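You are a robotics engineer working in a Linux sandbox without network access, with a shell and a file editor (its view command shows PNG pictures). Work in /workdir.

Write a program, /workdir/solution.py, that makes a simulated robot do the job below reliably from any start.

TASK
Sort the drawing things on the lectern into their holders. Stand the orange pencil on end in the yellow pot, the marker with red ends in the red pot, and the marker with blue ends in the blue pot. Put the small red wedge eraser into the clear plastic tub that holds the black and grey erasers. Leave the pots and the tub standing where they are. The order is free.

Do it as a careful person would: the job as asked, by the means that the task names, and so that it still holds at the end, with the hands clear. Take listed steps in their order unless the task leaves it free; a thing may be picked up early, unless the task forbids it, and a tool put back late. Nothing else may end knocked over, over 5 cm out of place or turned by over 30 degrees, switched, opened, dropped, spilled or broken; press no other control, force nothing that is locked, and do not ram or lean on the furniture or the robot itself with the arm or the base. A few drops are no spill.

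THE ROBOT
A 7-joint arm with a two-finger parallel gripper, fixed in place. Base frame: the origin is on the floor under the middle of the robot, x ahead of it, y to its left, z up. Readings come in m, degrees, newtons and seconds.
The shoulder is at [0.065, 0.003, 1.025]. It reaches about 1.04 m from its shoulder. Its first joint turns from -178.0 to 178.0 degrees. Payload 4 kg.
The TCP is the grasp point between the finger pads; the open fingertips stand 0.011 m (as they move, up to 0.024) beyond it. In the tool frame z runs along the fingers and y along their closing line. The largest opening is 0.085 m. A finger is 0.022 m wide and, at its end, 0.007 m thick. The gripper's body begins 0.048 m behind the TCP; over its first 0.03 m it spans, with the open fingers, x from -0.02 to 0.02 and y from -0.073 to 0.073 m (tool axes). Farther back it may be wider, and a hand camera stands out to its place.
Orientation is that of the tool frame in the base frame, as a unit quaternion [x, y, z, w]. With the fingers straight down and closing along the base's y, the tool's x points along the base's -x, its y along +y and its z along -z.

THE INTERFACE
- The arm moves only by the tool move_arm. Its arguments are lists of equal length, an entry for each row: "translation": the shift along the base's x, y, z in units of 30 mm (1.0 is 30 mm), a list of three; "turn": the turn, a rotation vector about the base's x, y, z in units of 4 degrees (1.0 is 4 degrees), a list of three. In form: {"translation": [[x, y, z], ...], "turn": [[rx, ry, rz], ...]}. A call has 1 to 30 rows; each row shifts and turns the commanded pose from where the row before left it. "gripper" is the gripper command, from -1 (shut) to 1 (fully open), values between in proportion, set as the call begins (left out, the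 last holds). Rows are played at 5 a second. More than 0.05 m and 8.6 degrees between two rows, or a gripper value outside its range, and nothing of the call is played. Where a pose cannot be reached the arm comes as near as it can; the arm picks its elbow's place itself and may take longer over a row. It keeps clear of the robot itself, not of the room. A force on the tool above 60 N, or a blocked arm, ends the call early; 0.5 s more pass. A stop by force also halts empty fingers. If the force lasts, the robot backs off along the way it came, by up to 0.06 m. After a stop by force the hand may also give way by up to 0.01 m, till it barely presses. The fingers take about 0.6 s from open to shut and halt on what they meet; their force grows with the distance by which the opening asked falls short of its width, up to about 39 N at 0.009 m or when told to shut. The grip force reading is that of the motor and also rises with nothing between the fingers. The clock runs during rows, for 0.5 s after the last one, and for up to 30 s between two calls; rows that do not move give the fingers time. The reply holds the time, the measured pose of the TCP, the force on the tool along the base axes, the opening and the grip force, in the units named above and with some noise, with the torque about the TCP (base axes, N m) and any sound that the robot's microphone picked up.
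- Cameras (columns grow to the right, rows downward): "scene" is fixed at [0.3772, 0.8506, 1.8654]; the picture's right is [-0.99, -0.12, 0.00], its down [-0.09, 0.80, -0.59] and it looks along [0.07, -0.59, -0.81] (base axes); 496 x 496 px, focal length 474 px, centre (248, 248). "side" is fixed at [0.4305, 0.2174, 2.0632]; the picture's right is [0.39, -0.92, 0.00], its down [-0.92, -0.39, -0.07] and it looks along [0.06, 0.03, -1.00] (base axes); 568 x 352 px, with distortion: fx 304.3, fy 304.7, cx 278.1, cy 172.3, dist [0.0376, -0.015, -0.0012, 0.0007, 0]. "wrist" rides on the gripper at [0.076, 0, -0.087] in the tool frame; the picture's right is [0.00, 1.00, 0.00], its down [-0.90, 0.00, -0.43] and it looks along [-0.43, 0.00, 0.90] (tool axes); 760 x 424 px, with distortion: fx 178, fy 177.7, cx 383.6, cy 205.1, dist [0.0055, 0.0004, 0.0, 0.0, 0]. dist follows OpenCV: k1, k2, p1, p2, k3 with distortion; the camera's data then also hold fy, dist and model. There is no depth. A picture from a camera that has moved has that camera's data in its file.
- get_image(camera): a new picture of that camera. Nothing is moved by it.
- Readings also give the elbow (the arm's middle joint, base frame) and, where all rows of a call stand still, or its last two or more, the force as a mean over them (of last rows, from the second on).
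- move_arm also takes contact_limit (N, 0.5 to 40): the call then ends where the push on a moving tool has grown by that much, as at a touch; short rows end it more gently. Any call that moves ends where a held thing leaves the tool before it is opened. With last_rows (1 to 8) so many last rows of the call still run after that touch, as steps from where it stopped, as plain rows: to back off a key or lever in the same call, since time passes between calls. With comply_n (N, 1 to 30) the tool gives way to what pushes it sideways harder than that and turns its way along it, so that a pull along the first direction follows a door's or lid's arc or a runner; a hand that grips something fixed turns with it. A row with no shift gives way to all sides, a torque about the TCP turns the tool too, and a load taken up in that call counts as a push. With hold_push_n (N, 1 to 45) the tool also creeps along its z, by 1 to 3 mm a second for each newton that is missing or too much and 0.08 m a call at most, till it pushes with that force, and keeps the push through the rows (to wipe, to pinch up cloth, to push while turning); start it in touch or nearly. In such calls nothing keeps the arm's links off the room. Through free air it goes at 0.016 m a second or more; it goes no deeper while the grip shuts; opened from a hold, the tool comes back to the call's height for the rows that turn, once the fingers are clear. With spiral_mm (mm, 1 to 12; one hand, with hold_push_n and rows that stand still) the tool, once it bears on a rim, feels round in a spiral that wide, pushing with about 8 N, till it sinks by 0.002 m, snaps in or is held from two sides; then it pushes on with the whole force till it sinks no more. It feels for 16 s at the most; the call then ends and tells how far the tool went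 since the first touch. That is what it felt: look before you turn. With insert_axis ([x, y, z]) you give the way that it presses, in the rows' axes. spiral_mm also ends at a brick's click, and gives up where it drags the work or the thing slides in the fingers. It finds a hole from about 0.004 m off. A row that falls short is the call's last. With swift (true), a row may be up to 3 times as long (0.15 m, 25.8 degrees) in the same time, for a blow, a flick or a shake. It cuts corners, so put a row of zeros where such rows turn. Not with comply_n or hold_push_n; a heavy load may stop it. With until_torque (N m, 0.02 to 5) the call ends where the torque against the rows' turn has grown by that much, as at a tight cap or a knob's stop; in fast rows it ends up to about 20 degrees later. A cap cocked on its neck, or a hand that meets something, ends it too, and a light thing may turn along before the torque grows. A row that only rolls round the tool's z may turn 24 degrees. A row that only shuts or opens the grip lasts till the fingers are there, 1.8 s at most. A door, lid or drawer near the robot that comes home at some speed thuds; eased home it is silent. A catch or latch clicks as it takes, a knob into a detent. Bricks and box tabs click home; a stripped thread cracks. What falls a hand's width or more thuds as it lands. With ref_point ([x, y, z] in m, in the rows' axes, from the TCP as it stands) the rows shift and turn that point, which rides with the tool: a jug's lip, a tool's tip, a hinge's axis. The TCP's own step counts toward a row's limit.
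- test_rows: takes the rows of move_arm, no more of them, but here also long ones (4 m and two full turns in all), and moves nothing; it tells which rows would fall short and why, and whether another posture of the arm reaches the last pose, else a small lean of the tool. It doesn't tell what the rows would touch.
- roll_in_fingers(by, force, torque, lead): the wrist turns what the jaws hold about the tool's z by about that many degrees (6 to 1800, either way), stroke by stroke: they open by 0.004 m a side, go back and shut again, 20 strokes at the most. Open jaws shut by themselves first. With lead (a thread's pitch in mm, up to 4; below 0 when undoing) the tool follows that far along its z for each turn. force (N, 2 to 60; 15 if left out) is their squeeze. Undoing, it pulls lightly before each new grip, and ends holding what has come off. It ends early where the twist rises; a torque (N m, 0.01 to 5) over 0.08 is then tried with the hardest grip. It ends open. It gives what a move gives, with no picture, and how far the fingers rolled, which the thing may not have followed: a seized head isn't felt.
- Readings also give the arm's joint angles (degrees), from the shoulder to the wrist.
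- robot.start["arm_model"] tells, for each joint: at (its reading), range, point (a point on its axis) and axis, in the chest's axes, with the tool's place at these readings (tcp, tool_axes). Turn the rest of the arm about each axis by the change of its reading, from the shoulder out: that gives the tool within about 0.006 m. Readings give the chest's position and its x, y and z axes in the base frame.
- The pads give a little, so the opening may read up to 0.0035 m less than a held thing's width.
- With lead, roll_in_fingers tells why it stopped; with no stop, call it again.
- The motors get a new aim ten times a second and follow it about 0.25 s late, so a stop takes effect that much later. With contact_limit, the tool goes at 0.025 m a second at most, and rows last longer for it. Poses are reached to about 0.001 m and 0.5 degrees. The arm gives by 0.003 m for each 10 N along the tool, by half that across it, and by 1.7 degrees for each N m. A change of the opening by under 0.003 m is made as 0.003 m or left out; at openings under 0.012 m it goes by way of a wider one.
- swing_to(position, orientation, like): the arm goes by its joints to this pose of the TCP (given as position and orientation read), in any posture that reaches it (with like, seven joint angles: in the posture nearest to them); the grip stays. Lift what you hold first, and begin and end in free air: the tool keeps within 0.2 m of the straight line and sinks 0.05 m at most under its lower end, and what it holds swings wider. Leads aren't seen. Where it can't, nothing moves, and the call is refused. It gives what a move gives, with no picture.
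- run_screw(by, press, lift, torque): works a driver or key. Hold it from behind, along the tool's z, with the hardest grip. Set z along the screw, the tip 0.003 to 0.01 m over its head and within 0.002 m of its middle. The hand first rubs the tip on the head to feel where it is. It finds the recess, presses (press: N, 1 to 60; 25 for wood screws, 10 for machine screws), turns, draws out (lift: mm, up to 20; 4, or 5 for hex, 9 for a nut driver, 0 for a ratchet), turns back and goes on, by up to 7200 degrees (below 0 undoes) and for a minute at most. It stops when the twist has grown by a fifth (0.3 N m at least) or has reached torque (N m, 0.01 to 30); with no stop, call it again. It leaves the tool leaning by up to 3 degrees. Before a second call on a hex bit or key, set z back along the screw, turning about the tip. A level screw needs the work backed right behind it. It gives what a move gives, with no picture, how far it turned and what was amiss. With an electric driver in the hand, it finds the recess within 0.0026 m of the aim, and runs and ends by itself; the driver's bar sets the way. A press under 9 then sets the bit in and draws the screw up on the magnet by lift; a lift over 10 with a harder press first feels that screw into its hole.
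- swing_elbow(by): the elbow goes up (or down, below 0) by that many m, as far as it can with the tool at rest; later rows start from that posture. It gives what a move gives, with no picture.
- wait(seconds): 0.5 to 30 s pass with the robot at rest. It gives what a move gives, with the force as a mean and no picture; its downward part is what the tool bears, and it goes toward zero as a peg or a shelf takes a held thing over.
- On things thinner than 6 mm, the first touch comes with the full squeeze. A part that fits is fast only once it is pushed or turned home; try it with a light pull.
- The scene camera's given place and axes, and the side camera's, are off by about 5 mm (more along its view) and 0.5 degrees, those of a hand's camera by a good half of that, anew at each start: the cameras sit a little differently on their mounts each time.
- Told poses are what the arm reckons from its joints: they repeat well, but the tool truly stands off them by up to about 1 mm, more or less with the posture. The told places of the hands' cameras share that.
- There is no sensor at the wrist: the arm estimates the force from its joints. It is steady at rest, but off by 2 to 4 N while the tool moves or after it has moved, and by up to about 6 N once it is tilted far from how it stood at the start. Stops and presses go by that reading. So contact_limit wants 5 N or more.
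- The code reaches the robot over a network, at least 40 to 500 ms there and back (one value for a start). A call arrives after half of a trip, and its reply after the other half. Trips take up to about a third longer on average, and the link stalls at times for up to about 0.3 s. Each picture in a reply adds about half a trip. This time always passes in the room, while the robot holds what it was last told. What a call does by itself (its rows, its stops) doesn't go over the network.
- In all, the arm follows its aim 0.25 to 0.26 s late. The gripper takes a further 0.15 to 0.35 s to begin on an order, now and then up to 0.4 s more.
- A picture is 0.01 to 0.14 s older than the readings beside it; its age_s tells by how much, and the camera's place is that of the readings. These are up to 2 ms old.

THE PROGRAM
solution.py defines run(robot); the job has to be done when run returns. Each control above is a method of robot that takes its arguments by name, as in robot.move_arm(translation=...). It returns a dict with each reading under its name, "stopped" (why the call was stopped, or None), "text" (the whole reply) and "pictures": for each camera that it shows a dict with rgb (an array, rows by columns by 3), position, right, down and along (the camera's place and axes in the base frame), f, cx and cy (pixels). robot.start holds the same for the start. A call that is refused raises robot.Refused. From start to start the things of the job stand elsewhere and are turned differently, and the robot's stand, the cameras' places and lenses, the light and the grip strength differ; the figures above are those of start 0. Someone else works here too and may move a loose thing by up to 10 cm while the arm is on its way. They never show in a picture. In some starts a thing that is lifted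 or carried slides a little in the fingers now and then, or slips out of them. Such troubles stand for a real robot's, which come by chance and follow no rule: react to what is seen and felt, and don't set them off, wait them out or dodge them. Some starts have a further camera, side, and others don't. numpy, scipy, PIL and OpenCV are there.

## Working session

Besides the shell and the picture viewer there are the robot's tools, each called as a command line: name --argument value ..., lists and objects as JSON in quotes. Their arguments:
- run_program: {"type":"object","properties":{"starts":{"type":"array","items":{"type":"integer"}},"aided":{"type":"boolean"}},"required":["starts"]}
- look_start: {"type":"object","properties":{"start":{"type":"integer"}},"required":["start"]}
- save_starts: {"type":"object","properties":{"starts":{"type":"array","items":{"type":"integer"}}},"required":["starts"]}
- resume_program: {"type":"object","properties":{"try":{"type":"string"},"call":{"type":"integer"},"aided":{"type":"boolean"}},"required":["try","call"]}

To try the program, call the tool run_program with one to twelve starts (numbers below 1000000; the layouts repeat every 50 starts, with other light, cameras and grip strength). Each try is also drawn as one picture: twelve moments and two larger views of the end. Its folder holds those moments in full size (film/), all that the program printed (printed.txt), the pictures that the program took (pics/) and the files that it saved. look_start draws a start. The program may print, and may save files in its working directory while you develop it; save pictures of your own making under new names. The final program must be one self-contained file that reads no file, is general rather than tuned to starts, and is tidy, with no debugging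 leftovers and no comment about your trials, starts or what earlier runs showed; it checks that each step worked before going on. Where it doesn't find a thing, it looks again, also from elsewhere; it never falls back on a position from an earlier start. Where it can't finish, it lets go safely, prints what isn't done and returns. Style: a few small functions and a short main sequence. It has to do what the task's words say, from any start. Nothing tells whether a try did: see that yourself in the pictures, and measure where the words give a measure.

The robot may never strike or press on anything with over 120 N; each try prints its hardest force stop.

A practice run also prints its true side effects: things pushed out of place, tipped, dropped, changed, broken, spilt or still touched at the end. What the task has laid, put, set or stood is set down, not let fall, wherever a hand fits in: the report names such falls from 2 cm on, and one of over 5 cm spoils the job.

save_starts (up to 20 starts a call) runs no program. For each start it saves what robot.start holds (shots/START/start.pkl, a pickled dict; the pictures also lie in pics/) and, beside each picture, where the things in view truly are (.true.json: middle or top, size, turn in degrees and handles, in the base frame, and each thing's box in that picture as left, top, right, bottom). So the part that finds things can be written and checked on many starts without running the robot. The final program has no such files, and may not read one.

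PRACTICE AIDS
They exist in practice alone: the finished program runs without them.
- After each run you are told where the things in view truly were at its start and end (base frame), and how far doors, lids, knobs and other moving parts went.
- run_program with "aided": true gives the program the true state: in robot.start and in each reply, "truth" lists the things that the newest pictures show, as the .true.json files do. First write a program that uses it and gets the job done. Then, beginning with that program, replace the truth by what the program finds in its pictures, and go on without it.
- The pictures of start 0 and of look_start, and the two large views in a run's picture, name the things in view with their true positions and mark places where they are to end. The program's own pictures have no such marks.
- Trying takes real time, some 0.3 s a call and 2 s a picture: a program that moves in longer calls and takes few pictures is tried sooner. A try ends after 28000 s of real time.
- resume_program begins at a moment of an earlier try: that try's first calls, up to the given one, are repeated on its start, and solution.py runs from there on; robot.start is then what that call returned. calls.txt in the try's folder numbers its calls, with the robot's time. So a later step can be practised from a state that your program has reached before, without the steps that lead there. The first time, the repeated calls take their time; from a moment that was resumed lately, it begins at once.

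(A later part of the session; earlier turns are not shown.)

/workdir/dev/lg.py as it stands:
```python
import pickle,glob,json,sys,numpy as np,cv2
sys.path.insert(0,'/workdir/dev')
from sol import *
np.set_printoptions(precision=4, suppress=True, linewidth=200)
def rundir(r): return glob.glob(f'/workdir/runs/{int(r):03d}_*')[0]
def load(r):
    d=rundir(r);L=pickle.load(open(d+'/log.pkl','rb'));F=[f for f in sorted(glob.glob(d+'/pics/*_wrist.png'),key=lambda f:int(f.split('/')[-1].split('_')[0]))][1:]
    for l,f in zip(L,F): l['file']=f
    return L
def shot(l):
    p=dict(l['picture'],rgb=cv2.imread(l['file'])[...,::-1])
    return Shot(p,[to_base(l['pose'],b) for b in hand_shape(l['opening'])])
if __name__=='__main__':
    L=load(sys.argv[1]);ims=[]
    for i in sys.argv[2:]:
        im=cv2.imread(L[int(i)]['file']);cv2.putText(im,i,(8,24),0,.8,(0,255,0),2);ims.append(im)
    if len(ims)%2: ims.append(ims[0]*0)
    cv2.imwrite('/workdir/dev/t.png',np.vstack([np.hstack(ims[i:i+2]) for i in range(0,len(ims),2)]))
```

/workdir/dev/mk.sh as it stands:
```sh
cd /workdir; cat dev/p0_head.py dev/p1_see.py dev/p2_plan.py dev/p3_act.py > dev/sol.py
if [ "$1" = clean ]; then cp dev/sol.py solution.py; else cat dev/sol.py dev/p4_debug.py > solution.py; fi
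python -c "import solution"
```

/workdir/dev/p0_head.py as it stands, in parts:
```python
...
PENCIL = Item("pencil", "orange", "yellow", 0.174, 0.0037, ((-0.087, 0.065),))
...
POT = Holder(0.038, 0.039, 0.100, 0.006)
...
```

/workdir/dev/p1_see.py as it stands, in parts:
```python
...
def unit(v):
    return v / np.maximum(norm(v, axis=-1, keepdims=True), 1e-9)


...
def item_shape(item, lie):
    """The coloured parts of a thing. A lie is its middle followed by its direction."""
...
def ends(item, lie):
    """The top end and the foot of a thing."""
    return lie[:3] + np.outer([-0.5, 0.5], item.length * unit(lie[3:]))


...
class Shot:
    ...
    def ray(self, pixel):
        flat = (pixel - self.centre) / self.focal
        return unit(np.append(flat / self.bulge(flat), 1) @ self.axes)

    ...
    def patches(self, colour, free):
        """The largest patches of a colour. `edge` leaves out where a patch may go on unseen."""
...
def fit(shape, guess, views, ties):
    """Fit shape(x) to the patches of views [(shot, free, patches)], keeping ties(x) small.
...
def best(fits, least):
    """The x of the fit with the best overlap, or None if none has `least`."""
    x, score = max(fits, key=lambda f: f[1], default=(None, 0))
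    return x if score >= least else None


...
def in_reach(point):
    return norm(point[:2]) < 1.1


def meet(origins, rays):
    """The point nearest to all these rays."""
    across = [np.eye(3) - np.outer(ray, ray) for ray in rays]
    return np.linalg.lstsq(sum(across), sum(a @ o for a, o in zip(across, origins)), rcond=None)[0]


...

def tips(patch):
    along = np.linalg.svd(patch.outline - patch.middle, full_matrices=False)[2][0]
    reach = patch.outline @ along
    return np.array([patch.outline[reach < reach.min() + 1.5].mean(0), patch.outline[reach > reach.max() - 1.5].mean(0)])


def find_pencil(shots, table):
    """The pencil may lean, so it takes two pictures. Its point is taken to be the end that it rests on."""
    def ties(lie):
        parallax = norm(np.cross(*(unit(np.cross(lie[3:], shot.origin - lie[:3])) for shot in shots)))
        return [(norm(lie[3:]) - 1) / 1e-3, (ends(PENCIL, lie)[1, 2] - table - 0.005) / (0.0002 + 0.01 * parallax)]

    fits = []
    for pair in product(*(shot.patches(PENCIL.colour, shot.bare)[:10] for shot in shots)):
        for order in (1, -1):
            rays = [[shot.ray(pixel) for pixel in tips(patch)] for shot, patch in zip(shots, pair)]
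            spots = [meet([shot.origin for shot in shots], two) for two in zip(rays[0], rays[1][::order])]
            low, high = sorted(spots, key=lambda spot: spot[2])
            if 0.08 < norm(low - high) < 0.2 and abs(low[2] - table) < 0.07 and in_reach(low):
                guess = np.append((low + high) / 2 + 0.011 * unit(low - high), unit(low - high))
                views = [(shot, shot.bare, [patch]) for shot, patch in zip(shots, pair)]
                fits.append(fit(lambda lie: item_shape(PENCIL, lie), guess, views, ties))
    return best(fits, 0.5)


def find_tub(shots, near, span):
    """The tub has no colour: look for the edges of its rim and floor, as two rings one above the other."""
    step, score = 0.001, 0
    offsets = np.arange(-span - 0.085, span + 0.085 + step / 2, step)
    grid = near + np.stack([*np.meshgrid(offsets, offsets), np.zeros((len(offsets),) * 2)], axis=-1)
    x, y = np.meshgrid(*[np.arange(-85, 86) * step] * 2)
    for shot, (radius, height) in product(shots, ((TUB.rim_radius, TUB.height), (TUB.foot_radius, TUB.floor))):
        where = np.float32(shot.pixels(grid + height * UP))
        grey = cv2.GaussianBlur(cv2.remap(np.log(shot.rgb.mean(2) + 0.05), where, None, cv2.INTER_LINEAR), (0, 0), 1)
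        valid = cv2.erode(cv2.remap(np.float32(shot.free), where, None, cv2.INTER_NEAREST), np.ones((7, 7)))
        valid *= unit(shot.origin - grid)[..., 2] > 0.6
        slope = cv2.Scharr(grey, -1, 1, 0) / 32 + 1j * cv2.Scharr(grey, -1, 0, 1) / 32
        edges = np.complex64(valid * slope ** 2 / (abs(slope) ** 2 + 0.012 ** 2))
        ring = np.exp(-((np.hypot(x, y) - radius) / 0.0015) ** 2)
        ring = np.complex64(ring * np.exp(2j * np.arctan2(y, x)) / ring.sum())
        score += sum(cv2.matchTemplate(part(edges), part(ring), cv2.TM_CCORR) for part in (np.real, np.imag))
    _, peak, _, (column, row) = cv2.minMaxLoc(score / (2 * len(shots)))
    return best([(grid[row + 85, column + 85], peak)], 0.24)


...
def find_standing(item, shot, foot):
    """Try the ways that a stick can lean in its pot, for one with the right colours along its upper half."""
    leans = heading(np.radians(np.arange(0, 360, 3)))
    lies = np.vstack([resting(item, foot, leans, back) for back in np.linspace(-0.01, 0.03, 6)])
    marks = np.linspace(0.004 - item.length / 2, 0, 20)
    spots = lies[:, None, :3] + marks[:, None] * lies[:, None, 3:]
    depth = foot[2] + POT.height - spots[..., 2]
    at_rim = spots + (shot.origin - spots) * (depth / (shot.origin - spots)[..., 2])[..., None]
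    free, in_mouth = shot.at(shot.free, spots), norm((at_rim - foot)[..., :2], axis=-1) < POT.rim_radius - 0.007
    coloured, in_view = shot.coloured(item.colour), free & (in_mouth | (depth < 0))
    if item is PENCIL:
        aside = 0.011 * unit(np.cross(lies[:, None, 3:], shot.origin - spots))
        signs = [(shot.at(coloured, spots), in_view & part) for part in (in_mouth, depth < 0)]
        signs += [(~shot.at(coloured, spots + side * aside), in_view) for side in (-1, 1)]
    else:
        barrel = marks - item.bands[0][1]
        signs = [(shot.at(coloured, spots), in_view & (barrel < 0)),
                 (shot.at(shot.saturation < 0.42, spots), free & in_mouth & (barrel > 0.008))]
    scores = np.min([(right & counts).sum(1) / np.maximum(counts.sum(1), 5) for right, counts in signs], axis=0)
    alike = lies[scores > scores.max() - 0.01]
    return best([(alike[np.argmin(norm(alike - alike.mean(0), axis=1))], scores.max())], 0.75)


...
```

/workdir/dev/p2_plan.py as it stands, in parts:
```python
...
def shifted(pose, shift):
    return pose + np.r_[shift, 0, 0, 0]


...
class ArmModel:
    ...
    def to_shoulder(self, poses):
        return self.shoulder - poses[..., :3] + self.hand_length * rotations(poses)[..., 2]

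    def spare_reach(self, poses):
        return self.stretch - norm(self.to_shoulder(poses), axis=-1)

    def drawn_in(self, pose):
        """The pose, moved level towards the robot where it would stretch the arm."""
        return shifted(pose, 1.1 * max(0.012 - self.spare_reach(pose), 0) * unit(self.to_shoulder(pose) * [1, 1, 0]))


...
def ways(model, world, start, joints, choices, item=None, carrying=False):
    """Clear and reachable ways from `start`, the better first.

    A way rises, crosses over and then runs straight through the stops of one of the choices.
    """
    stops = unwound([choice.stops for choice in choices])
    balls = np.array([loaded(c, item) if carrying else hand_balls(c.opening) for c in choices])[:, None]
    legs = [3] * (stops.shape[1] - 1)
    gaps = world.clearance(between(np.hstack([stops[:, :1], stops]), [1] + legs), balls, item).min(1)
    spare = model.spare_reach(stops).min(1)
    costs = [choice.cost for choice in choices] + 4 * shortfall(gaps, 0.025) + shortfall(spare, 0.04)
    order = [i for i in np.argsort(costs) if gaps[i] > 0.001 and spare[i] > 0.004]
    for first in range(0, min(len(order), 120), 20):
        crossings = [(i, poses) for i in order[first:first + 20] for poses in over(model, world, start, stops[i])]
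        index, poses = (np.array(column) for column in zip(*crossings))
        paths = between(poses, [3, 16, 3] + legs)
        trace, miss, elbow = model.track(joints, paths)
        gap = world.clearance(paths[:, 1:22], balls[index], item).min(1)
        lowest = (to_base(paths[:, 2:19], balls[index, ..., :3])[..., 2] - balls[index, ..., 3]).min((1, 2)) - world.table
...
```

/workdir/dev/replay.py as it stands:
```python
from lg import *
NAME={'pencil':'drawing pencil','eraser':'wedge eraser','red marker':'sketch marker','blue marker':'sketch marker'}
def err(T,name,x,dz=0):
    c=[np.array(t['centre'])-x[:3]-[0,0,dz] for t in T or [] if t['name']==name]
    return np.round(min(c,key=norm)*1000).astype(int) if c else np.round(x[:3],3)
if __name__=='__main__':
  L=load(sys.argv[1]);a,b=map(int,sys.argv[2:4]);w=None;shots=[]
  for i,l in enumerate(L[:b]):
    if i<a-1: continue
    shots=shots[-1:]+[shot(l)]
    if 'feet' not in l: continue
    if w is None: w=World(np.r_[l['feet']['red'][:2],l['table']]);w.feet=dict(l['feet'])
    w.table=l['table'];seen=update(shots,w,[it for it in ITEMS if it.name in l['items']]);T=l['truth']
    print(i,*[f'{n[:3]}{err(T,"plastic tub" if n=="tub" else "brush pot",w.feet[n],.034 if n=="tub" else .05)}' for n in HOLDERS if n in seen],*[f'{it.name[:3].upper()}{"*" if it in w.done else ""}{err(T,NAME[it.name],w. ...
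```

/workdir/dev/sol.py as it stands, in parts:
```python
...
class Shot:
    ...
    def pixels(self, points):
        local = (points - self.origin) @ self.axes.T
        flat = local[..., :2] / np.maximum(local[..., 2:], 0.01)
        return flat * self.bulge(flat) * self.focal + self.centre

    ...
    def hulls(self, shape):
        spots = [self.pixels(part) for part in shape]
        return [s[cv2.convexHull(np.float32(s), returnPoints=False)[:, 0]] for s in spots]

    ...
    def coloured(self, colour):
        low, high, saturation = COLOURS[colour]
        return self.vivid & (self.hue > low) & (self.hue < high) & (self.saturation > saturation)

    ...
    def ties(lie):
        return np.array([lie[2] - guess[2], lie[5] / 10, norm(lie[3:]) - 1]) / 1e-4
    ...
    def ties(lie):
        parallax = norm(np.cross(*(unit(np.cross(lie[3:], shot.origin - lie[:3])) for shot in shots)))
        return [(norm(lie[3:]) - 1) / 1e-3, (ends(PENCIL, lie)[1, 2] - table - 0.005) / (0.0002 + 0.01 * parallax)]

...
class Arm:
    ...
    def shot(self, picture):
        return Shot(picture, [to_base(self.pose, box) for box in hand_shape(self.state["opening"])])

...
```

```bash
cd /workdir && python - <<'E'
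def sub(s,a,b):
    assert s.count(a)==1,(a,s.count(a)); return s.replace(a,b)
s=open('dev/p1_see.py').read()
i=s.index('def find_pencil');j=s.index('def find_tub')
s=s[:i]+'''def find_pencil(shots, table):
    """The pencil may lean, so it takes two pictures. Its point is taken to be the end that it rests on."""
    fits = []
    for pair in product(*(shot.patches(PENCIL.colour, shot.bare)[:10] for shot in shots)):
        for order in (1, -1):
            rays = [[shot.ray(pixel) for pixel in tips(patch)] for shot, patch in zip(shots, pair)]
            spots = [meet([shot.origin for shot in shots], two) for two in zip(rays[0], rays[1][::order])]
            low, high = sorted(spots, key=lambda spot: spot[2])
            if 0.08 < norm(low - high) < 0.2 and abs(low[2] - table) < 0.07 and in_reach(low):
                along = unit(low - high)
                parallax = norm(np.cross(*(unit(np.cross(along, shot.origin - low)) for shot in shots)))
                slack = np.array([0.001, 0.0003 + 0.01 * parallax])
                fits.append(fit(lambda lie: item_shape(PENCIL, lie), np.append((low + high) / 2 + 0.011 * along, along),
                                [(shot, shot.bare, [patch]) for shot, patch in zip(shots, pair)],
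                                lambda lie: [norm(lie[3:]) - 1, ends(PENCIL, lie)[1, 2] - table - 0.005] / slack))
    return best(fits, 0.5)


'''+s[j:]
s=sub(s,'''    depth = foot[2] + POT.height - spots[..., 2]
''','''    across = unit(np.cross(lies[:, None, 3:], shot.origin - spots))
    spots += item.radius * np.cross(across, lies[:, None, 3:])
    depth = foot[2] + POT.height - spots[..., 2]
''')
s=sub(s,'''        aside = 0.011 * unit(np.cross(lies[:, None, 3:], shot.origin - spots))
''','')
s=sub(s,"spots + side * aside), in_view) for side in (-1, 1)]","spots + aside * across), in_view) for aside in (-0.011, 0.011)]")
s=sub(s,"(barrel > 0.008))]","(barrel > 0.002))]")
s=sub(s,"np.linspace(0.004 - item.length / 2, 0, 20)","np.linspace(0.004 - item.length / 2, -0.005, 24)")
open('dev/p1_see.py','w').write(s)
s=open('dev/p2_plan.py').read()
s=sub(s,'''        return shifted(pose, 1.1 * max(0.012 - self.spare_reach(pose), 0) * unit(self.to_shoulder(pose) * [1, 1, 0]))''',
'''        x, y, z = self.to_shoulder(pose)
        excess = np.hypot(x, y) - np.sqrt(max((self.stretch - 0.012) ** 2 - z ** 2, 0))
        return shifted(pose, max(excess, 0) * unit(np.array([x, y, 0])))''')
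s=sub(s,'''    spare = model.spare_reach(stops).min(1)
''','''    spare = model.spare_reach(stops[:, -2:]).min(1)
''')
open('dev/p2_plan.py','w').write(s)
E
sh dev/mk.sh; cd dev; export OMP_NUM_THREADS=1; python replay.py 5 0 9;  python replay.py 5 37 60; cd ..;  python dev/tplan.py 0 > dev/o0 2>&1 & python dev/tplan.py 1 > dev/o1 2>&1; wait; cat dev/o0 dev/o1 | sort -n | cut -d'|' -f1,4,5
```

```text
2 tub[ 6  1 -2] red[ 2  3 -2] blu[ 2  6 -2] PEN[ 8 -2 -4] ERA[ 5  1 -2] RED[ 4  3 -2] BLU[ 3  9 -2]
3 red[ 2  5 -2] blu[ 4  5 -2] BLU[ 3  8 -2]
4 tub[ 6  2 -2] yel[ 4  3 -2] red[ 3  4 -2] blu[ 2  7 -2] PEN[ 5  1 -1] ERA[ 5  0 -2]
5 tub[ 2  2 -2] yel[-1  1 -2] PEN[ 10 -14 -16] ERA[ 0  1 -2]
6 tub[ 1  1 -2] yel[-1  2 -2] PEN[0 4 1] ERA[ 0  0 -2]
7 tub[ 1  2 -2] yel[-1  2 -2] PEN[0 3 1] ERA[ 0  0 -2]
8 tub[ 0  1 -2] PEN[-1  3  1] ERA[-1  0 -2]
36 yel[-3  5  1]
37 yel[-4  6  1]
38 yel[3 6 1] red[2 3 1] blu[1 4 1] ERA[1 8 5] BLU[2 7 1]
39 blu[-2  4  1] BLU[-1  4  1]
40 BLU[-1  5  1]
41
42
43
44 yel[3 6 1] red[2 3 1] blu[1 4 1] ERA[1 8 5] RED*[4 6 1] BLU[3 7 1]
45 blu[-3  5  1] BLU[-1  5  1]
46 BLU[0 4 1]
47
48
49
50 yel[3 6 1] red[2 3 1] blu[1 4 1] ERA[1 8 4] RED*[ 9 -7  7] BLU[3 7 0]
51 red[1 6 1] blu[1 5 1] RED*[5 3 3] BLU[2 6 0]
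52 yel[7 4 1] red[4 2 1] blu[3 3 1] ERA[4 4 4] RED*[19  3  5]
53 blu[2 4 1] ERA[3 8 4] BLU[3 6 0]
54 blu[1 5 1] BLU[2 6 0]
55 yel[3 1 1] red[4 3 1] ERA[4 2 4]
56 red[0 6 1] blu[2 7 1] RED*[2 0 3]
57 yel[3 6 1] red[2 3 1] blu[2 4 1] ERA[1 8 4] RED*[4 6 0] BLU[3 7 0]
58 red[1 6 1] blu[2 5 1] RED*[5 3 3] BLU[3 7 0]
59 yel[6 5 1] red[4 3 1] blu[3 4 1] ERA[3 5 4] RED*[19  3  5]
 0|red c0.8+0.8 b 60 r -0 k 0 g34 t53 g20 1s|blu c2.3+1.4 b 85 r -0 k 0 g16 t78 g20 1s
 1|red c0.7+0.7 b 60 r  0 k 0 g34 t53 g20 1s|blu c0.4+0.6 b 50 r -0 k 0 g30 t43 g20 1s
 2|red c0.7+0.8 b 50 r -0 k 0 g30 t43 g20 1s|blu c3.4+1.0 b 40 r -7 k15 g14 t33 g20 1s
 3|red c0.6+0.9 b 50 r -0 k 0 g30 t43 g20 1s|blu c0.5+0.6 b 60 r  0 k 0 g34 t53 g20 1s
 4|red c0.9+0.8 b 70 r  0 k 0 g36 t63 g20 1s|blu c0.4+0.6 b 50 r -0 k 0 g30 t43 g20 1s
 5|red c1.0+0.8 b 70 r  0 k 0 g24 t63 g20 1s|blu c4.1+1.2 b 70 r  7 k 0 g 7 t63 g14 1s
 6|red c0.5+0.8 b 50 r -0 k 0 g30 t43 g20 1s|blu c0.4+0.6 b 50 r -0 k 0 g30 t43 g20 1s
 7|red c0.6+0.9 b 50 r  0 k 0 g30 t43 g20 1s|blu c0.3+0.6 b 50 r  0 k 0 g30 t43 g20 1s
 8|red c0.8+0.9 b 60 r  0 k 0 g34 t53 g20 1s|blu c1.9+1.3 b 50 r -0 k30 g22 t43 g20 1s
 9|red c0.3+0.5 b 50 r -0 k 0 g30 t43 g20 1s|blu c1.4+0.6 b 40 r -0 k15 g25 t33 g20 1s
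10|red c0.7+0.5 b 70 r  0 k 0 g31 t63 g20 1s|blu c0.4+0.7 b 50 r  0 k 0 g30 t43 g20 1s
11|red c0.3+0.5 b 50 r  0 k 0 g30 t43 g20 1s|blu c0.6+0.6 b 60 r -0 k 0 g32 t53 g20 1s
12|red c0.6+0.8 b 50 r  0 k 0 g30 t43 g20 1s|blu c0.3+0.7 b 50 r  0 k 0 g30 t43 g20 1s
13|red c1.2+0.9 b 70 r  0 k 0 g36 t63 g20 1s|blu c0.5+0.6 b 60 r -0 k 0 g34 t53 g20 1s
14|red c0.7+0.9 b 60 r -0 k 0 g34 t53 g20 1s|blu c1.2+0.7 b 50 r -0 k15 g30 t43 g20 1s
15|red c0.7+0.9 b 60 r  0 k 0 g34 t53 g20 1s|blu c1.1+1.3 b 85 r -0 k 0 g20 t78 g20 1s
16|red c1.1+0.7 b 70 r  0 k 0 g36 t63 g20 1s|blu c0.5+0.7 b 60 r  0 k 0 g34 t53 g20 1s
17|red c0.9+0.8 b 70 r -0 k 0 g25 t63 g20 1s|blu c0.6+0.6 b 50 r  0 k 0 g30 t43 g20 1s
18|red c0.7+0.6 b 70 r -0 k 0 g36 t63 g20 1s|blu c0.6+1.3 b 60 r  0 k 0 g34 t53 g20 1s
19|red c0.5+1.0 b 60 r  0 k 0 g34 t53 g20 1s|blu c1.9+0.6 b 50 r  0 k30 g21 t43 g20 1s
20|red c0.6+0.7 b 60 r  0 k 0 g34 t53 g20 1s|blu c0.4+0.7 b 50 r -0 k 0 g30 t43 g20 1s
21|red c0.8+0.8 b 60 r  0 k 0 g34 t53 g20 1s|blu c0.5+0.7 b 60 r -0 k 0 g34 t53 g20 1s
22|red c0.7+0.5 b 70 r  0 k 0 g36 t63 g20 1s|blu c0.5+0.6 b 60 r  0 k 0 g34 t53 g20 1s
23|red c0.6+0.8 b 50 r -0 k 0 g29 t43 g20 1s|blu c0.3+0.6 b 50 r  0 k 0 g30 t43 g20 1s
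24|red c2.3+2.9 b 85 r -0 k 0 g10 t78 g 8 1s|blu c2.0+0.7 b 50 r -0 k30 g23 t43 g20 1s
25|red c0.3+0.5 b 50 r  0 k 0 g30 t43 g20 1s|blu c0.4+0.7 b 50 r -0 k 0 g29 t43 g20 1s
26|red c0.7+0.9 b 60 r  0 k 0 g34 t53 g20 1s|blu c0.5+0.6 b 60 r -0 k 0 g34 t53 g20 1s
27|red c1.0+1.4 b 85 r -0 k 0 g22 t78 g20 1s|blu c0.3+0.6 b 50 r -0 k 0 g30 t43 g20 1s
28|red c0.3+0.5 b 50 r  0 k 0 g30 t43 g20 1s|blu c0.4+0.6 b 50 r  0 k 0 g30 t43 g20 1s
29|red c0.3+0.5 b 50 r  0 k 0 g30 t43 g20 1s|blu c0.4+0.6 b 50 r -0 k 0 g30 t43 g20 1s
```

```bash
cd /workdir/dev && cat > t6.py <<'E'
from lg import *
import sol
L=load(5);S=[shot(L[4]),shot(L[5])]
of=sol.fit
def f(shape,guess,views,ties):
    x,sc=of(shape,guess,views,ties);print(guess,x,sc,ties(x),ends(PENCIL,x).ravel());return x,sc
sol.fit=f
x=find_pencil(S,.9469)
true=np.r_[.71,.031,.987,0,np.cos(.436),-np.sin(.436)]
ims=[]
for s in S:
    im=cv2.resize(np.uint8(np.clip(s.rgb[...,::-1]*255,0,255)),None,fx=4,fy=4,interpolation=0)
    im[cv2.resize(np.uint8(s.coloured('orange')),None,fx=4,fy=4,interpolation=0)>0]=(255,0,255)
    for l,c in((x,(0,255,0)),(true,(255,255,0))):
        cv2.polylines(im,[np.int32((h+.5)*4) for h in s.hulls(item_shape(PENCIL,l))],True,c)
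    u,v=np.int32(s.pixels(true[:3])*4);ims.append(im[v-350:v+400,u-300:u+300])
cv2.imwrite('t2.png',np.hstack(ims))
E
python t6.py
```

```text
[ 0.7015  0.0342  1.0027 -0.0114  0.9099 -0.4146] [ 0.7001  0.0446  1.0033  0.0584  0.83   -0.5548] 0.7169288509534262 [0.     1.8887] [ 0.695  -0.0276  1.0515  0.7052  0.1168  0.955 ]
```

View /workdir/dev/t2.png

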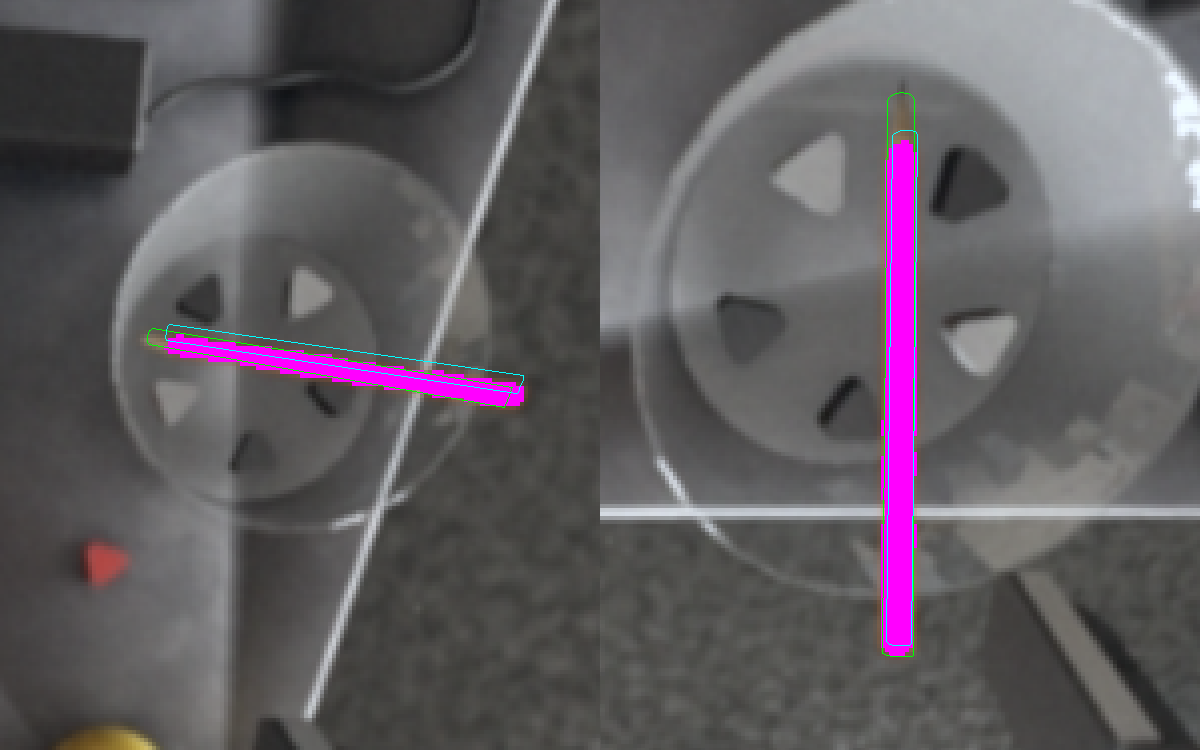

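```bash
cd /workdir && python - <<'E'
s=open('dev/p1_see.py').read()
i=s.index('def tips');j=s.index('def find_tub')
s=s[:i]+'''def streaks(shot):
    """The long, thin orange patches: for each its two tips, and whether they are seen to end there."""
    inner = cv2.erode(np.uint8(shot.bare), np.ones((7, 7)), borderValue=0)
    for patch in shot.patches(PENCIL.colour, shot.bare):
        _, spread, (along, _) = np.linalg.svd(patch.outline - patch.middle, full_matrices=False)
        reach = patch.outline @ along
        tips = np.array([patch.outline[abs(reach - end) < 1.5].mean(0) for end in (reach.min(), reach.max())])
        if 5 * spread[1] < spread[0] and np.ptp(reach) > 25:
            yield tips, inner[tuple(np.int32(tips).T[::-1])]


def find_pencil(shots, table):
    """The pencil may lean, so it takes two pictures. Its point is taken to be the end that it rests on."""
    def misfit(lie, views):
        terms = [(norm(lie[3:]) - 1) / 0.001, (ends(PENCIL, lie)[1, 2] - table - 0.005) / 0.002]
        for shot, (tips, sure) in zip(shots, views):
            gaps, (u, v) = shot.pixels(lie[:3] + np.outer(PENCIL.bands[0], lie[3:])) - tips, unit(tips[1] - tips[0])
            terms += [*gaps @ [v, -u], *gaps @ [u, v] * sure / 2]
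        return np.array(terms)

    fits = []
    for pair, orders in product(product(*map(streaks, shots)), product((1, -1), repeat=2)):
        views = [(tips[::order], sure[::order]) for (tips, sure), order in zip(pair, orders)]
        high, low = (meet([shot.origin for shot in shots], [shot.ray(tips[end]) for shot, (tips, _) in zip(shots, views)])
                     for end in (0, 1))
        if 0.08 < norm(low - high) < 0.2 and abs(low[2] - table) < 0.07 and low[2] < high[2] and in_reach(low):
            guess = np.append((low + high) / 2 + 0.011 * unit(low - high), unit(low - high))
            result = least_squares(misfit, guess, args=(views,), loss="soft_l1", x_scale="jac", max_nfev=50)
            fits.append((result.x, -result.cost))
    return best(fits, -12)


'''+s[j:]
open('dev/p1_see.py','w').write(s)
E
sh dev/mk.sh; cd dev; python replay.py 5 0 9; cat > t6.py <<'E'
from lg import *
import sol
L=load(5)
ob=sol.best
def b(f,l):
    print([round(s,1) for _,s in f]);return ob(f,l)
sol.best=b
true=np.r_[.71,.031,.987,0,np.cos(.436),-np.sin(.436)]
S=[shot(l) for l in L[:9]]
for i,j in combinations(range(9),2):
    x=find_pencil([S[i],S[j]],.9469)
    print(i,j,None if x is None else np.round((x-true)*1000))
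E
python t6.py | paste - -
```

```text
2 tub[ 6  1 -2] red[ 2  3 -2] blu[ 2  6 -2] PEN[ 6  1 -3] ERA[ 5  1 -2] RED[ 4  3 -2] BLU[ 3  9 -2]
3 red[ 2  5 -2] blu[ 4  5 -2] BLU[ 3  8 -2]
4 tub[ 6  2 -2] yel[ 4  3 -2] red[ 3  4 -2] blu[ 2  7 -2] PEN[ 5  2 -2] ERA[ 5  0 -2]
5 tub[ 2  2 -2] yel[-1  1 -2] PEN[ 3  0 -5] ERA[ 0  1 -2]
6 tub[ 1  1 -2] yel[-1  2 -2] PEN[ 0  3 -1] ERA[ 0  0 -2]
7 tub[ 1  2 -2] yel[-1  2 -2] PEN[ 2 -4 -5] ERA[ 0  0 -2]
8 tub[ 0  1 -2] PEN[ 1  1 -2] ERA[-1  0 -2]
[np.float64(-0.3)]	0 1 [ -6.  -1.   3. -15.  -6. -12.]
[np.float64(-0.1)]	0 2 [ -5.  -4.   1. -25.   1.   2.]
[np.float64(-0.5)]	0 3 [ -3.  -6.   0. -28.   8.  18.]
[np.float64(-0.2)]	0 4 [ -6.  -2.   3. -14.  -5. -10.]
[np.float64(-3.1)]	0 5 [-1. -3.  1. -7.  4.  8.]
[np.float64(-3.2)]	0 6 [ -0.  -5.  -1. -12.   8.  17.]
[np.float64(-7.1)]	0 7 [ -6.   7.   7.  34. -45. -85.]
[np.float64(-3.9)]	0 8 [-0. -4.  0.  1.  3.  6.]
[np.float64(-0.3)]	1 2 [ -6.  -1.   3. -16.  -7. -14.]
[np.float64(-0.8)]	1 3 [ -5.  -2.   2. -18.   3.   8.]
[np.float64(-0.1)]	1 4 [ -5.  -3.  -1. -28.  11.  25.]
[np.float64(-4.2)]	1 5 [ -3.  -1.   3.   8.  -7. -14.]
[np.float64(-4.9)]	1 6 [ -1.  -4.  -1. -10.  14.  31.]
[]	1 7 None
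[np.float64(-5.6)]	1 8 [-1. -3.  0.  4.  5. 10.]
[np.float64(-0.5)]	2 3 [ -3.  -5.   0. -30.   8.  19.]
[np.float64(-0.2)]	2 4 [ -6.  -1.   3. -15.  -6. -13.]
[np.float64(-2.9)]	2 5 [-2. -3.  1. -8.  3.  7.]
[np.float64(-3.2)]	2 6 [ -0.  -5.  -0. -12.   8.  17.]
[np.float64(-18.6)]	2 7 None
[np.float64(-3.9)]	2 8 [-0. -3.  0.  1.  3.  6.]
[np.float64(-0.6)]	3 4 [ -5.  -2.   2. -15.   3.   8.]
[np.float64(-1.8)]	3 5 [ -0.  -4.  -0. -11.  10.  22.]
[np.float64(-1.7)]	3 6 [  0.  -6.  -1. -12.  11.  24.]
[np.float64(-3.8)]	3 7 [ -3.   3.   2. -14.   1.   2.]
[np.float64(-2.5)]	3 8 [-0. -4.  0. -0.  7. 15.]
[np.float64(-2.8)]	4 5 [ -3.   0.   5.  18. -19. -39.]
[np.float64(-3.9)]	4 6 [-1. -3.  0. -5.  5. 11.]
[]	4 7 None
[np.float64(-4.2)]	4 8 [-1. -2.  1.  5. -0. -1.]
[np.float64(-0.1)]	5 6 [-0. -3.  1. -6.  4.  8.]
[]	5 7 None
[np.float64(-0.2)]	5 8 [-0. -3.  2.  2. -1. -1.]
[np.float64(-5.1)]	6 7 [ -2.   4.   5.  10. -35. -67.]
[np.float64(-0.2)]	6 8 [-0. -2.  2. -1. -2. -4.]
[np.float64(-3.9)]	7 8 [ -1.  -1.   2.  -0.  -5. -11.]
```

```bash
cd /workdir && sed -i 's/inner = cv2.erode(np.uint8(shot.bare), np.ones((7, 7)), borderValue=0)/inner = cv2.erode(np.uint8(shot.bare), np.ones((17, 17)), borderValue=0)/' dev/p1_see.py && sh dev/mk.sh && cd dev && python t6.py | paste - - | grep ' 7 \|7 8'
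```

```text
[np.float64(-7.1)]	0 7 [ -6.   7.   7.  34. -45. -85.]
[]	1 7 None
[np.float64(-18.6)]	2 7 None
[np.float64(-3.8)]	3 7 [ -3.   3.   2. -14.   1.   2.]
[]	4 7 None
[]	5 7 None
[np.float64(-5.1)]	6 7 [ -2.   4.   5.  10. -35. -67.]
[np.float64(-3.9)]	7 8 [ -1.  -1.   2.  -0.  -5. -11.]
```

run_program --starts '[0]' --aided true

```text
start 0: the program ran to its end; ended at 302 s after 178 calls; force stops 0; side effects: none; picture: runs/006_start0/film.png
truly, at the start (base frame, m): drawing pencil middle [0.71, 0.031, 0.987], turned 90.0 degrees; brush pot middle [0.47, 0.053, 0.995], turned 19.0 degrees; sketch marker middle [0.424, 0.228, 0.952], turned 42.0 degrees; brush pot middle [0.55, 0.29, 0.995], turned -90.0 degrees; sketch marker middle [0.523, 0.579, 0.952], turned 92.0 degrees; brush pot middle [0.599, 0.45, 0.995], turned -27.0 degrees; wedge eraser middle [0.595, 0.088, 0.95], turned -155.0 degrees; plastic tub middle [0.71, 0.045, 0.979], turned -90.0 degrees; wedge eraser middle [0.67, 0.032, 0.954], turned -72.0 degrees; wedge eraser middle [0.686, 0.078, 0.954], turned -144.0 degrees; wedge eraser middle [0.71, 0.003, 0.954], turned 0.0 degrees
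truly, at the end (base frame, m): drawing pencil middle [0.479, 0.024, 1.036], turned 112.0 degrees; brush pot middle [0.47, 0.053, 0.995], turned 19.0 degrees; sketch marker middle [0.551, 0.311, 1.02], turned -87.0 degrees; brush pot middle [0.55, 0.29, 0.995], turned -90.0 degrees; sketch marker middle [0.612, 0.45, 1.021], turned -38.0 degrees; brush pot middle [0.599, 0.45, 0.995], turned -27.0 degrees; wedge eraser middle [0.924, 0.164, 0.95], turned -61.0 degrees; plastic tub middle [0.714, 0.043, 0.979], turned -90.0 degrees; wedge eraser middle [0.69, 0.077, 0.954], turned -144.0 degrees; keyboard next key middle [0.738, 0.372, 0.964], slid to -0.0 (shut 0.0, open 0.002); wedge eraser middle [0.674, 0.03, 0.954], turned -72.0 degrees; keyboard plot key middle [0.763, 0.373, 0.964], slid to -0.0 (shut 0.0, open 0.002); wedge eraser middle [0.739, 0.076, 0.954], turned 144.0 degrees; keyboard back key middle [0.738, 0.427, 0.964], slid to -0.0 (shut 0.0, open 0.002); power adapter middle [0.8, 0.19, 0.961], turned -80.0 degrees; keyboard print key middle [0.763, 0.428, 0.964], slid to -0.0 (shut 0.0, open 0.002)
truly, parts that move: keyboard next key slides from 0 (shut) to 2 (open) mm: -0 at the start, -0 to -0 on the way, -0 at the end; keyboard plot key slides from 0 (shut) to 2 (open) mm: -0 at the start, -0 to -0 on the way, -0 at the end; keyboard back key slides from 0 (shut) to 2 (open) mm: -0 at the start, -0 to -0 on the way, -0 at the end; keyboard print key slides from 0 (shut) to 2 (open) mm: -0 at the start, -0 to -0 on the way, -0 at the end; control panel camera button slides from 0 (shut) to 2 (open) mm: -0 at the start, -0 to -0 on the way, -0 at the end; monitor screen turns from -15 (shut) to 5 (open) degrees: 0.1 at the start, 0.1 to 0.1 on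 the way, 0.1 at the end
e t232 [0.5492, 0.2894, 1.095] [3.0, 3.0, -3.4] 0.0148 [10.3, 27.8, 7.9, 83.1, -58.2, 76.0, -74.8]
  move stopped in row 10: the force on the tool t234 [0.5497, 0.2887, 1.0827] [2.5, 4.3, -1.4] 0.0148 [10.2, 28.6, 7.8, 83.8, -58.0, 75.2, -73.3]
  feel_down -0.0008 t234 [0.5497, 0.2887, 1.0827] [2.5, 4.3, -1.4] 0.0148 [10.2, 28.6, 7.8, 83.8, -58.0, 75.2, -73.3]
  pic32 stands 14155 0.9776757329565524
  fingers None t237 [0.5494, 0.2887, 1.0839] [1.6, 3.5, -3.4] 0.0295 [10.2, 28.3, 7.8, 84.0, -58.0, 74.9, -72.9]
  pic33 z0.9439 blu[-1 -7  1]
== red marker
  pic34 z0.9439 yel[4 6 1] red[2 3 1] blu[2 5 1] PEN*[  2 -51   1] RED*[2 5 2] BLU[2 7 1]
== blue marker
  pic35 z0.9439 red[2 5 1] blu[1 5 1] RED*[ 2 10  4] BLU[2 6 1]
  way True 2.06 (180, np.float64(0.05199999999999999), 85, -7, 0)
  fingers None t255 [0.4981, 0.4981, 1.0933] [0.6, 0.3, 0.2] 0.0368 [46.5, 50.2, -15.3, 21.4, 14.5, 100.6, 40.8]
  pic36 z0.9439 BLU[-1  4  1]
  pic37 z0.9439 BLU[-1  3  1]
  move None t260 [0.5245, 0.5214, 0.9847] [-0.3, 0.9, -2.7] 0.0364 [45.0, 54.4, -15.1, 33.1, 14.4, 85.0, 39.4]
  move stopped in row 10: the force on the tool t263 [0.5243, 0.5233, 0.9713] [-1.2, 0.6, 0.9] 0.0368 [45.2, 55.1, -14.8, 34.1, 14.7, 83.7, 39.1]
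  feel_down -0.0016 t263 [0.5243, 0.5233, 0.9713] [-1.2, 0.6, 0.9] 0.0368 [45.2, 55.1, -14.8, 34.1, 14.7, 83.7, 39.1]
  fingers None t265 [0.5245, 0.5235, 0.9732] [0.6, 0.7, -0.2] 0.0153 [45.3, 55.1, -14.8, 33.6, 14.7, 84.1, 39.1]
  way True 1.40 (345, (7, 7))
  pic38 z0.9438 yel[-3  2  1] red[-4  2  1] blu[-5  0  1]
  held [ 0.0506 -0.0017  0.026   0.9962  0.      0.0872] -> [ 0.053  -0.0017  0.0196  1.      0.     -0.0056] err [ 2  1 -5]
  move None t280 [0.6004, 0.453, 1.0872] [-1.3, -2.3, -2.5] 0.0155 [69.8, 50.0, 8.6, 73.1, 84.3, 73.7, 58.3]
  move stopped in row 11: the force on the tool t283 [0.5994, 0.4528, 1.0769] [0.0, -1.8, -4.4] 0.0155 [70.2, 51.1, 9.1, 73.9, 84.9, 73.9, 55.8]
  feel_down 0.0007 t283 [0.5994, 0.4528, 1.0769] [0.0, -1.8, -4.4] 0.0155 [70.2, 51.1, 9.1, 73.9, 84.9, 73.9, 55.8]
  pic39 stands 28860 0.9393277893277894
  fingers None t285 [0.5991, 0.4528, 1.078] [-0.5, -1.0, -4.4] 0.0293 [70.0, 50.7, 8.8, 73.7, 84.5, 73.7, 56.6]
  pic40 z0.9438 yel[-3  2  1] red[-4  2  1] blu[-6  0  1] BLU*[-2 -2  8]
  pic41 z0.9438 blu[2 4 1] ERA*[10  5  1] BLU*[ 8 17  6]
  pic42 z0.9438 yel[6 2 1] blu[3 4 1] PEN*[5 2 2] BLU*[ 7 -9  6]
  pic43 z0.9438 yel[4 6 1] red[3 2 1] blu[2 5 1] RED*[2 5 3] BLU*[19 11 10]
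All four things are in their holders.
```

```bash
cd /workdir && cut -c1-220 runs/006_start0/printed.txt | head -100; cd dev; python lg.py 6 3 4 5 6 7 8 9 10
```

```text
  fingers None t2 [0.3746, 0.0394, 1.2359] [-0.1, 0.1, 0.0] 0.03 [118.3, -21.7, 75.5, 70.5, 23.0, 113.4, 145.7]
  swing None t10 [0.3827, 0.3272, 1.2309] [0.1, 1.4, -2.6] 0.03 [45.0, 12.9, -0.5, 58.9, 0.2, 95.7, 0.2]
  swing None t12 [0.4971, 0.1095, 1.2317] [1.4, 3.2, -2.3] 0.03 [14.2, 12.2, 0.4, 59.5, -0.1, 96.5, 0.3]
  pic1 z0.9465 tub[-101 -156   -1] red[ 2  5 -1] blu[ 3  6 -1] ERA[ 6  1 -2] BLU[ 3  9 -2]
  pic1 z0.9465 yel[ 4  3 -1] red[ 3  4 -1] blu[ 3  7 -1] PEN[ 6  1 -2] ERA[ 6  1 -2]
== pencil
  pic2 z0.9465 yel[ 5  1 -1] red[ 3  4 -1] PEN[ 6  1 -2] ERA[ 6  0 -2] RED[ 3  4 -2]
  way True 0.55 (0, 0.045, 55, -10, 0)
  fingers None t23 [0.6453, -0.0307, 1.0977] [0.5, 0.6, -2.3] 0.03 [-13.4, 34.3, -10.5, 51.5, -4.4, 87.2, 100.9]
  pic3 z0.9465 yel[-2  2 -1] PEN[-9  6 25] ERA[ 1  2 -2]
  way True 0.82 (180, np.float64(0.05499999999999999), 70, 7, 0)
  fingers None t33 [0.6515, 0.0823, 1.0966] [-0.3, -1.4, -1.1] 0.03 [27.1, 37.9, 30.6, 47.9, -6.0, 90.1, -85.7]
  pic4 z0.9465 yel[ 1 -2 -1] ERA[ 3 -4 -2]
pencil: it isn't seen from close by
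== pencil
  pic5 z0.9465 yel[ 5  1 -1] red[ 4  4 -1] PEN[1 2 9] ERA[ 6  0 -2] RED[ 3  4 -2]
  way True 0.58 (0, 0.045, 55, -10, 0)
  fingers None t45 [0.653, -0.0404, 1.0954] [0.0, 3.6, -2.0] 0.03 [-14.1, 37.9, -0.9, 46.5, -18.4, 92.5, 109.6]
  pic6 z0.9465 yel[-3  3 -1] ERA[ 0  2 -2]
pencil: it isn't seen from close by
== pencil
  pic7 z0.9465 yel[ 6  1 -1] red[ 3  5 -1] ERA[ 6  1 -2] RED[ 3  5 -2]
  pic8 z0.9465 tub[ -99 -159   -1] red[ 3  4 -1] PEN[5 1 1] ERA[ 5  0 -2]
  way True 0.52 (0, 0.045, 55, -10, 0)
  fingers None t59 [0.646, -0.0332, 1.0963] [-0.1, 1.9, 0.6] 0.03 [-11.3, 34.5, -1.9, 51.2, -12.4, 88.3, 105.7]
  pic9 z0.9465 yel[-3  2 -1] PEN[  7  -2 -16] ERA[ 0  2 -2]
  pic10 z0.9465 yel[-1  2 -1] PEN[ 1  0 -5] ERA[ 0  1 -2]
  move None t66 [0.7062, -0.0114, 1.033] [-1.7, 2.0, -1.2] 0.03 [-4.4, 43.3, -0.1, 45.6, -6.7, 83.2, 99.2]
  move None t68 [0.707, -0.0097, 1.0223] [-0.6, 0.0, 0.2] 0.03 [-4.2, 43.9, -0.2, 46.3, -6.5, 82.4, 99.5]
  feel_down 0.0001 t68 [0.707, -0.0097, 1.0223] [-0.6, 0.0, 0.2] 0.03 [-4.2, 43.9, -0.2, 46.3, -6.5, 82.4, 99.5]
  fingers None t70 [0.707, -0.0098, 1.0224] [-0.7, 0.1, 0.1] 0.008 [-4.2, 43.9, -0.2, 46.3, -6.5, 82.4, 99.5]
  way True 0.65 (285, (7, 7))
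  pic11 z0.9465 yel[-2  5 -1]
  held [ 0.0369 -0.      0.0338  0.8192  0.      0.5736] -> [ 0.0287 -0.      0.0213  0.9022  0.      0.4313] err [  1  -1 -20]
  move None t83 [0.4747, 0.0407, 1.0882] [-1.7, -6.2, 5.3] 0.008 [37.5, 25.6, -3.9, 93.5, 51.2, 94.6, 51.4]
  move stopped in row 3: the force on the tool  t85 [0.4743, 0.0406, 1.0883] [-2.1, -5.5, 0.0] 0.008 [37.3, 25.3, -3.9, 93.5, 51.0, 94.5, 51.5]
  feel_down 0.0138 t85 [0.4743, 0.0406, 1.0883] [-2.1, -5.5, 0.0] 0.008 [37.3, 25.3, -3.9, 93.5, 51.0, 94.5, 51.5]
  pic12 stands 22029 0.9773934359253711
  fingers None t87 [0.4744, 0.041, 1.0893] [-1.2, -5.8, 0.4] 0.0216 [37.2, 25.4, -4.0, 93.1, 50.9, 94.7, 52.2]
  pic13 z0.9465 yel[-2  4 -1] PEN*[-2 -2  5]
== eraser
  pic14 z0.9465 red[ 3  4 -1] blu[ 3  7 -1] ERA[ 6  1 -2]
  pic15 z0.9465 tub[-191 -134   -1] red[ 3  2 -1] blu[ 2  5 -1]
  way True 0.53 (60, 0.0, 105, 0, 0)
  fingers None t105 [0.5913, 0.0968, 1.0968] [-1.2, -0.2, 0.0] 0.0388 [17.4, 38.1, -1.0, 44.6, 14.4, 103.8, 65.8]
  pic16 z0.9465 yel[ 1  4 -1] ERA[ 1  1 -2]
  pic17 z0.9465 yel[ 0  2 -1] ERA[ 1 -1 -2]
  move None t111 [0.5942, 0.0936, 0.9876] [-1.5, -2.0, 2.8] 0.0388 [17.6, 37.9, -0.6, 65.1, 14.7, 82.5, 66.3]
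  move stopped in row 5: the force on the tool  t113 [0.594, 0.0931, 0.9856] [-2.6, -0.7, -0.1] 0.0388 [17.5, 37.5, -0.6, 66.2, 14.8, 81.3, 66.1]
  feel_down 0.0116 t113 [0.594, 0.0931, 0.9856] [-2.6, -0.7, -0.1] 0.0388 [17.5, 37.5, -0.6, 66.2, 14.8, 81.3, 66.1]
  fingers None t114 [0.5942, 0.0933, 0.9859] [-2.0, -1.0, -0.5] 0.0388 [17.5, 37.9, -0.7, 65.5, 14.7, 82.1, 66.4]
eraser: the grip didn't hold
== eraser
  pic18 z0.9465 tub[-188 -134   -1] yel[ 6  2 -1] red[ 3  3 -1] blu[ 3  5 -1] PEN*[9 1 1] ERA[ 6  0 -2]
  way True 0.86 (240, 0.0, 105, 0, 0)
  fingers None t128 [0.5886, 0.0794, 1.0971] [0.9, 2.5, 1.0] 0.0388 [12.4, 29.6, 24.1, 61.1, -26.7, 91.7, -88.8]
  pic19 z0.9465 red[ 2 -3 -1] ERA[ 3 -3 -2] RED[ 1 -1 -2]
  pic20 z0.9465 ERA[ 3 -3 -2]
  move stopped in row 10: the force on the tool t134 [0.5919, 0.0861, 0.9938] [0.6, 1.7, -0.3] 0.0388 [14.7, 32.6, 24.3, 75.7, -28.7, 75.8, -81.6]
  feel_down 0.0198 t134 [0.5919, 0.0861, 0.9938] [0.6, 1.7, -0.3] 0.0388 [14.7, 32.6, 24.3, 75.7, -28.7, 75.8, -81.6]
  fingers None t135 [0.5917, 0.0859, 0.9938] [1.2, 1.9, 1.3] 0.0388 [14.7, 32.8, 24.4, 75.2, -28.5, 76.2, -81.8]
eraser: the grip didn't hold
== eraser
  pic21 z0.9465 tub[-187 -126   -1] yel[ 5  1 -1] red[ 3  3 -1] blu[ 2  5 -1] ERA[ 6  0 -2]
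  way True 0.89 (120, 0.0, 105, 0, 0)
  fingers None t150 [0.5811, 0.095, 1.0976] [0.3, -0.6, -0.4] 0.0388 [11.5, 24.5, -10.5, 68.1, 18.0, 81.2, 113.9]
  pic22 z0.9465 yel[-1  0 -1] PEN*[ -9 -54  -1] ERA[ 0  0 -2]
  way True 1.29 (240, 0.0, 70, 0, 0)
  fingers None t162 [0.5956, 0.1006, 1.0958] [-1.6, -0.5, -0.7] 0.0388 [33.0, 41.9, 35.3, 43.1, -3.2, 104.5, -101.6]
  pic23 z0.9465 yel[ 1 -2 -1] PEN*[-15 -13  -1] ERA[ 2 -4 -2]
  pic24 z0.9465 yel[-1 -1 -1] PEN*[-16 -13  -1] ERA[ 3 -3 -2]
  move None t168 [0.5927, 0.0958, 0.9855] [-0.1, -0.4, 0.1] 0.0388 [36.2, 43.1, 34.5, 62.6, -3.3, 85.4, -104.2]
  move stopped in row 12: the force on the tool t171 [0.593, 0.0946, 0.9702] [-0.4, -3.3, 1.3] 0.0388 [36.5, 43.4, 34.4, 65.0, -3.4, 82.4, -104.6]
  feel_down -0.0041 t171 [0.593, 0.0946, 0.9702] [-0.4, -3.3, 1.3] 0.0388 [36.5, 43.4, 34.4, 65.0, -3.4, 82.4, -104.6]
  fingers None t173 [0.5932, 0.0946, 0.9723] [0.1, -3.0, 1.4] 0.0192 [36.5, 43.2, 34.4, 64.8, -3.4, 82.6, -104.6]
  way True 3.66 (0, (15, 15))
  pic25 z0.9439 tub[-204 -118    1]
  move None t187 [0.9056, 0.1606, 0.9869] [0.4, -0.4, -3.8] 0.0188 [16.0, 62.1, 13.4, 24.7, -4.8, 59.2, -12.4]
  move stopped in row 13: the force on the tool t190 [0.9091, 0.1611, 0.9724] [-1.8, -0.1, -2.1] 0.0188 [15.6, 63.7, 13.0, 23.5, -5.0, 59.3, -11.8]
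  feel_down -0.0018 t190 [0.9091, 0.1611, 0.9724] [-1.8, -0.1, -2.1] 0.0188 [15.6, 63.7, 13.0, 23.5, -5.0, 59.3, -11.8]
  pic26 z0.9439 tub[-203 -100    1]
  fingers None t193 [0.9091, 0.161, 0.9735] [-1.0, 0.5, -2.1] 0.0295 [15.6, 63.7, 13.1, 23.3, -5.0, 59.4, -11.8]
  pic27 z0.9439 tub[-222 -118    1] ERA*[5 3 1]
== red marker
  pic28 z0.9439 yel[3 6 1] red[2 4 1] PEN*[6 1 8] RED[2 4 1] BLU[3 7 1]
  way True 0.74 (180, np.float64(0.05199999999999999), 60, 0, 0)
  fingers None t206 [0.37, 0.1766, 1.094] [-0.5, 2.4, -3.4] 0.0368 [30.8, -14.0, 7.4, 117.1, -9.5, 48.3, 23.0]
  pic29 z0.9439 yel[1 4 1] red[3 4 1] PEN*[ 3 -5 11] RED[3 4 1]
  pic30 z0.9439 yel[1 3 1] PEN*[ 26 -48   6] RED[2 3 1]
  move None t211 [0.3781, 0.1861, 0.9827] [-0.1, 1.6, -1.9] 0.0368 [34.2, -4.3, 11.7, 132.4, -21.7, 24.7, 36.8]
  move stopped in row 9: the force on the tool  t214 [0.3794, 0.1875, 0.9702] [-0.6, 1.9, -1.1] 0.0368 [34.6, -2.5, 11.7, 133.6, -23.5, 22.0, 38.5]
  feel_down -0.0015 t214 [0.3794, 0.1875, 0.9702] [-0.6, 1.9, -1.1] 0.0368 [34.6, -2.5, 11.7, 133.6, -23.5, 22.0, 38.5]
  fingers None t216 [0.3801, 0.1877, 0.9724] [0.8, 1.7, -2.7] 0.0148 [34.5, -2.8, 11.2, 133.3, -22.0, 22.2, 36.4]
  way True 0.86 (90, (7, 7))
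  pic31 z0.9439 red[ 1 -3  1] blu[ 0 -5  1]
  held [ 0.0384 -0.      0.0456  0.866   0.      0.5   ] -> [ 0.0408 -0.      0.0485  0.8542  0.      0.5199] err [ 1 -1  1]
  move None t232 [0.5492, 0.2894, 1.095] [3.0, 3.0, -3.4] 0.0148 [10.3, 27.8, 7.9, 83.1, -58.2, 76.0, -74.8]
  move stopped in row 10: the force on the tool t234 [0.5497, 0.2887, 1.0827] [2.5, 4.3, -1.4] 0.0148 [10.2, 28.6, 7.8, 83.8, -58.0, 75.2, -73.3]
  feel_down -0.0008 t234 [0.5497, 0.2887, 1.0827] [2.5, 4.3, -1.4] 0.0148 [10.2, 28.6, 7.8, 83.8, -58.0, 75.2, -73.3]
  pic32 stands 14155 0.9776757329565524
```

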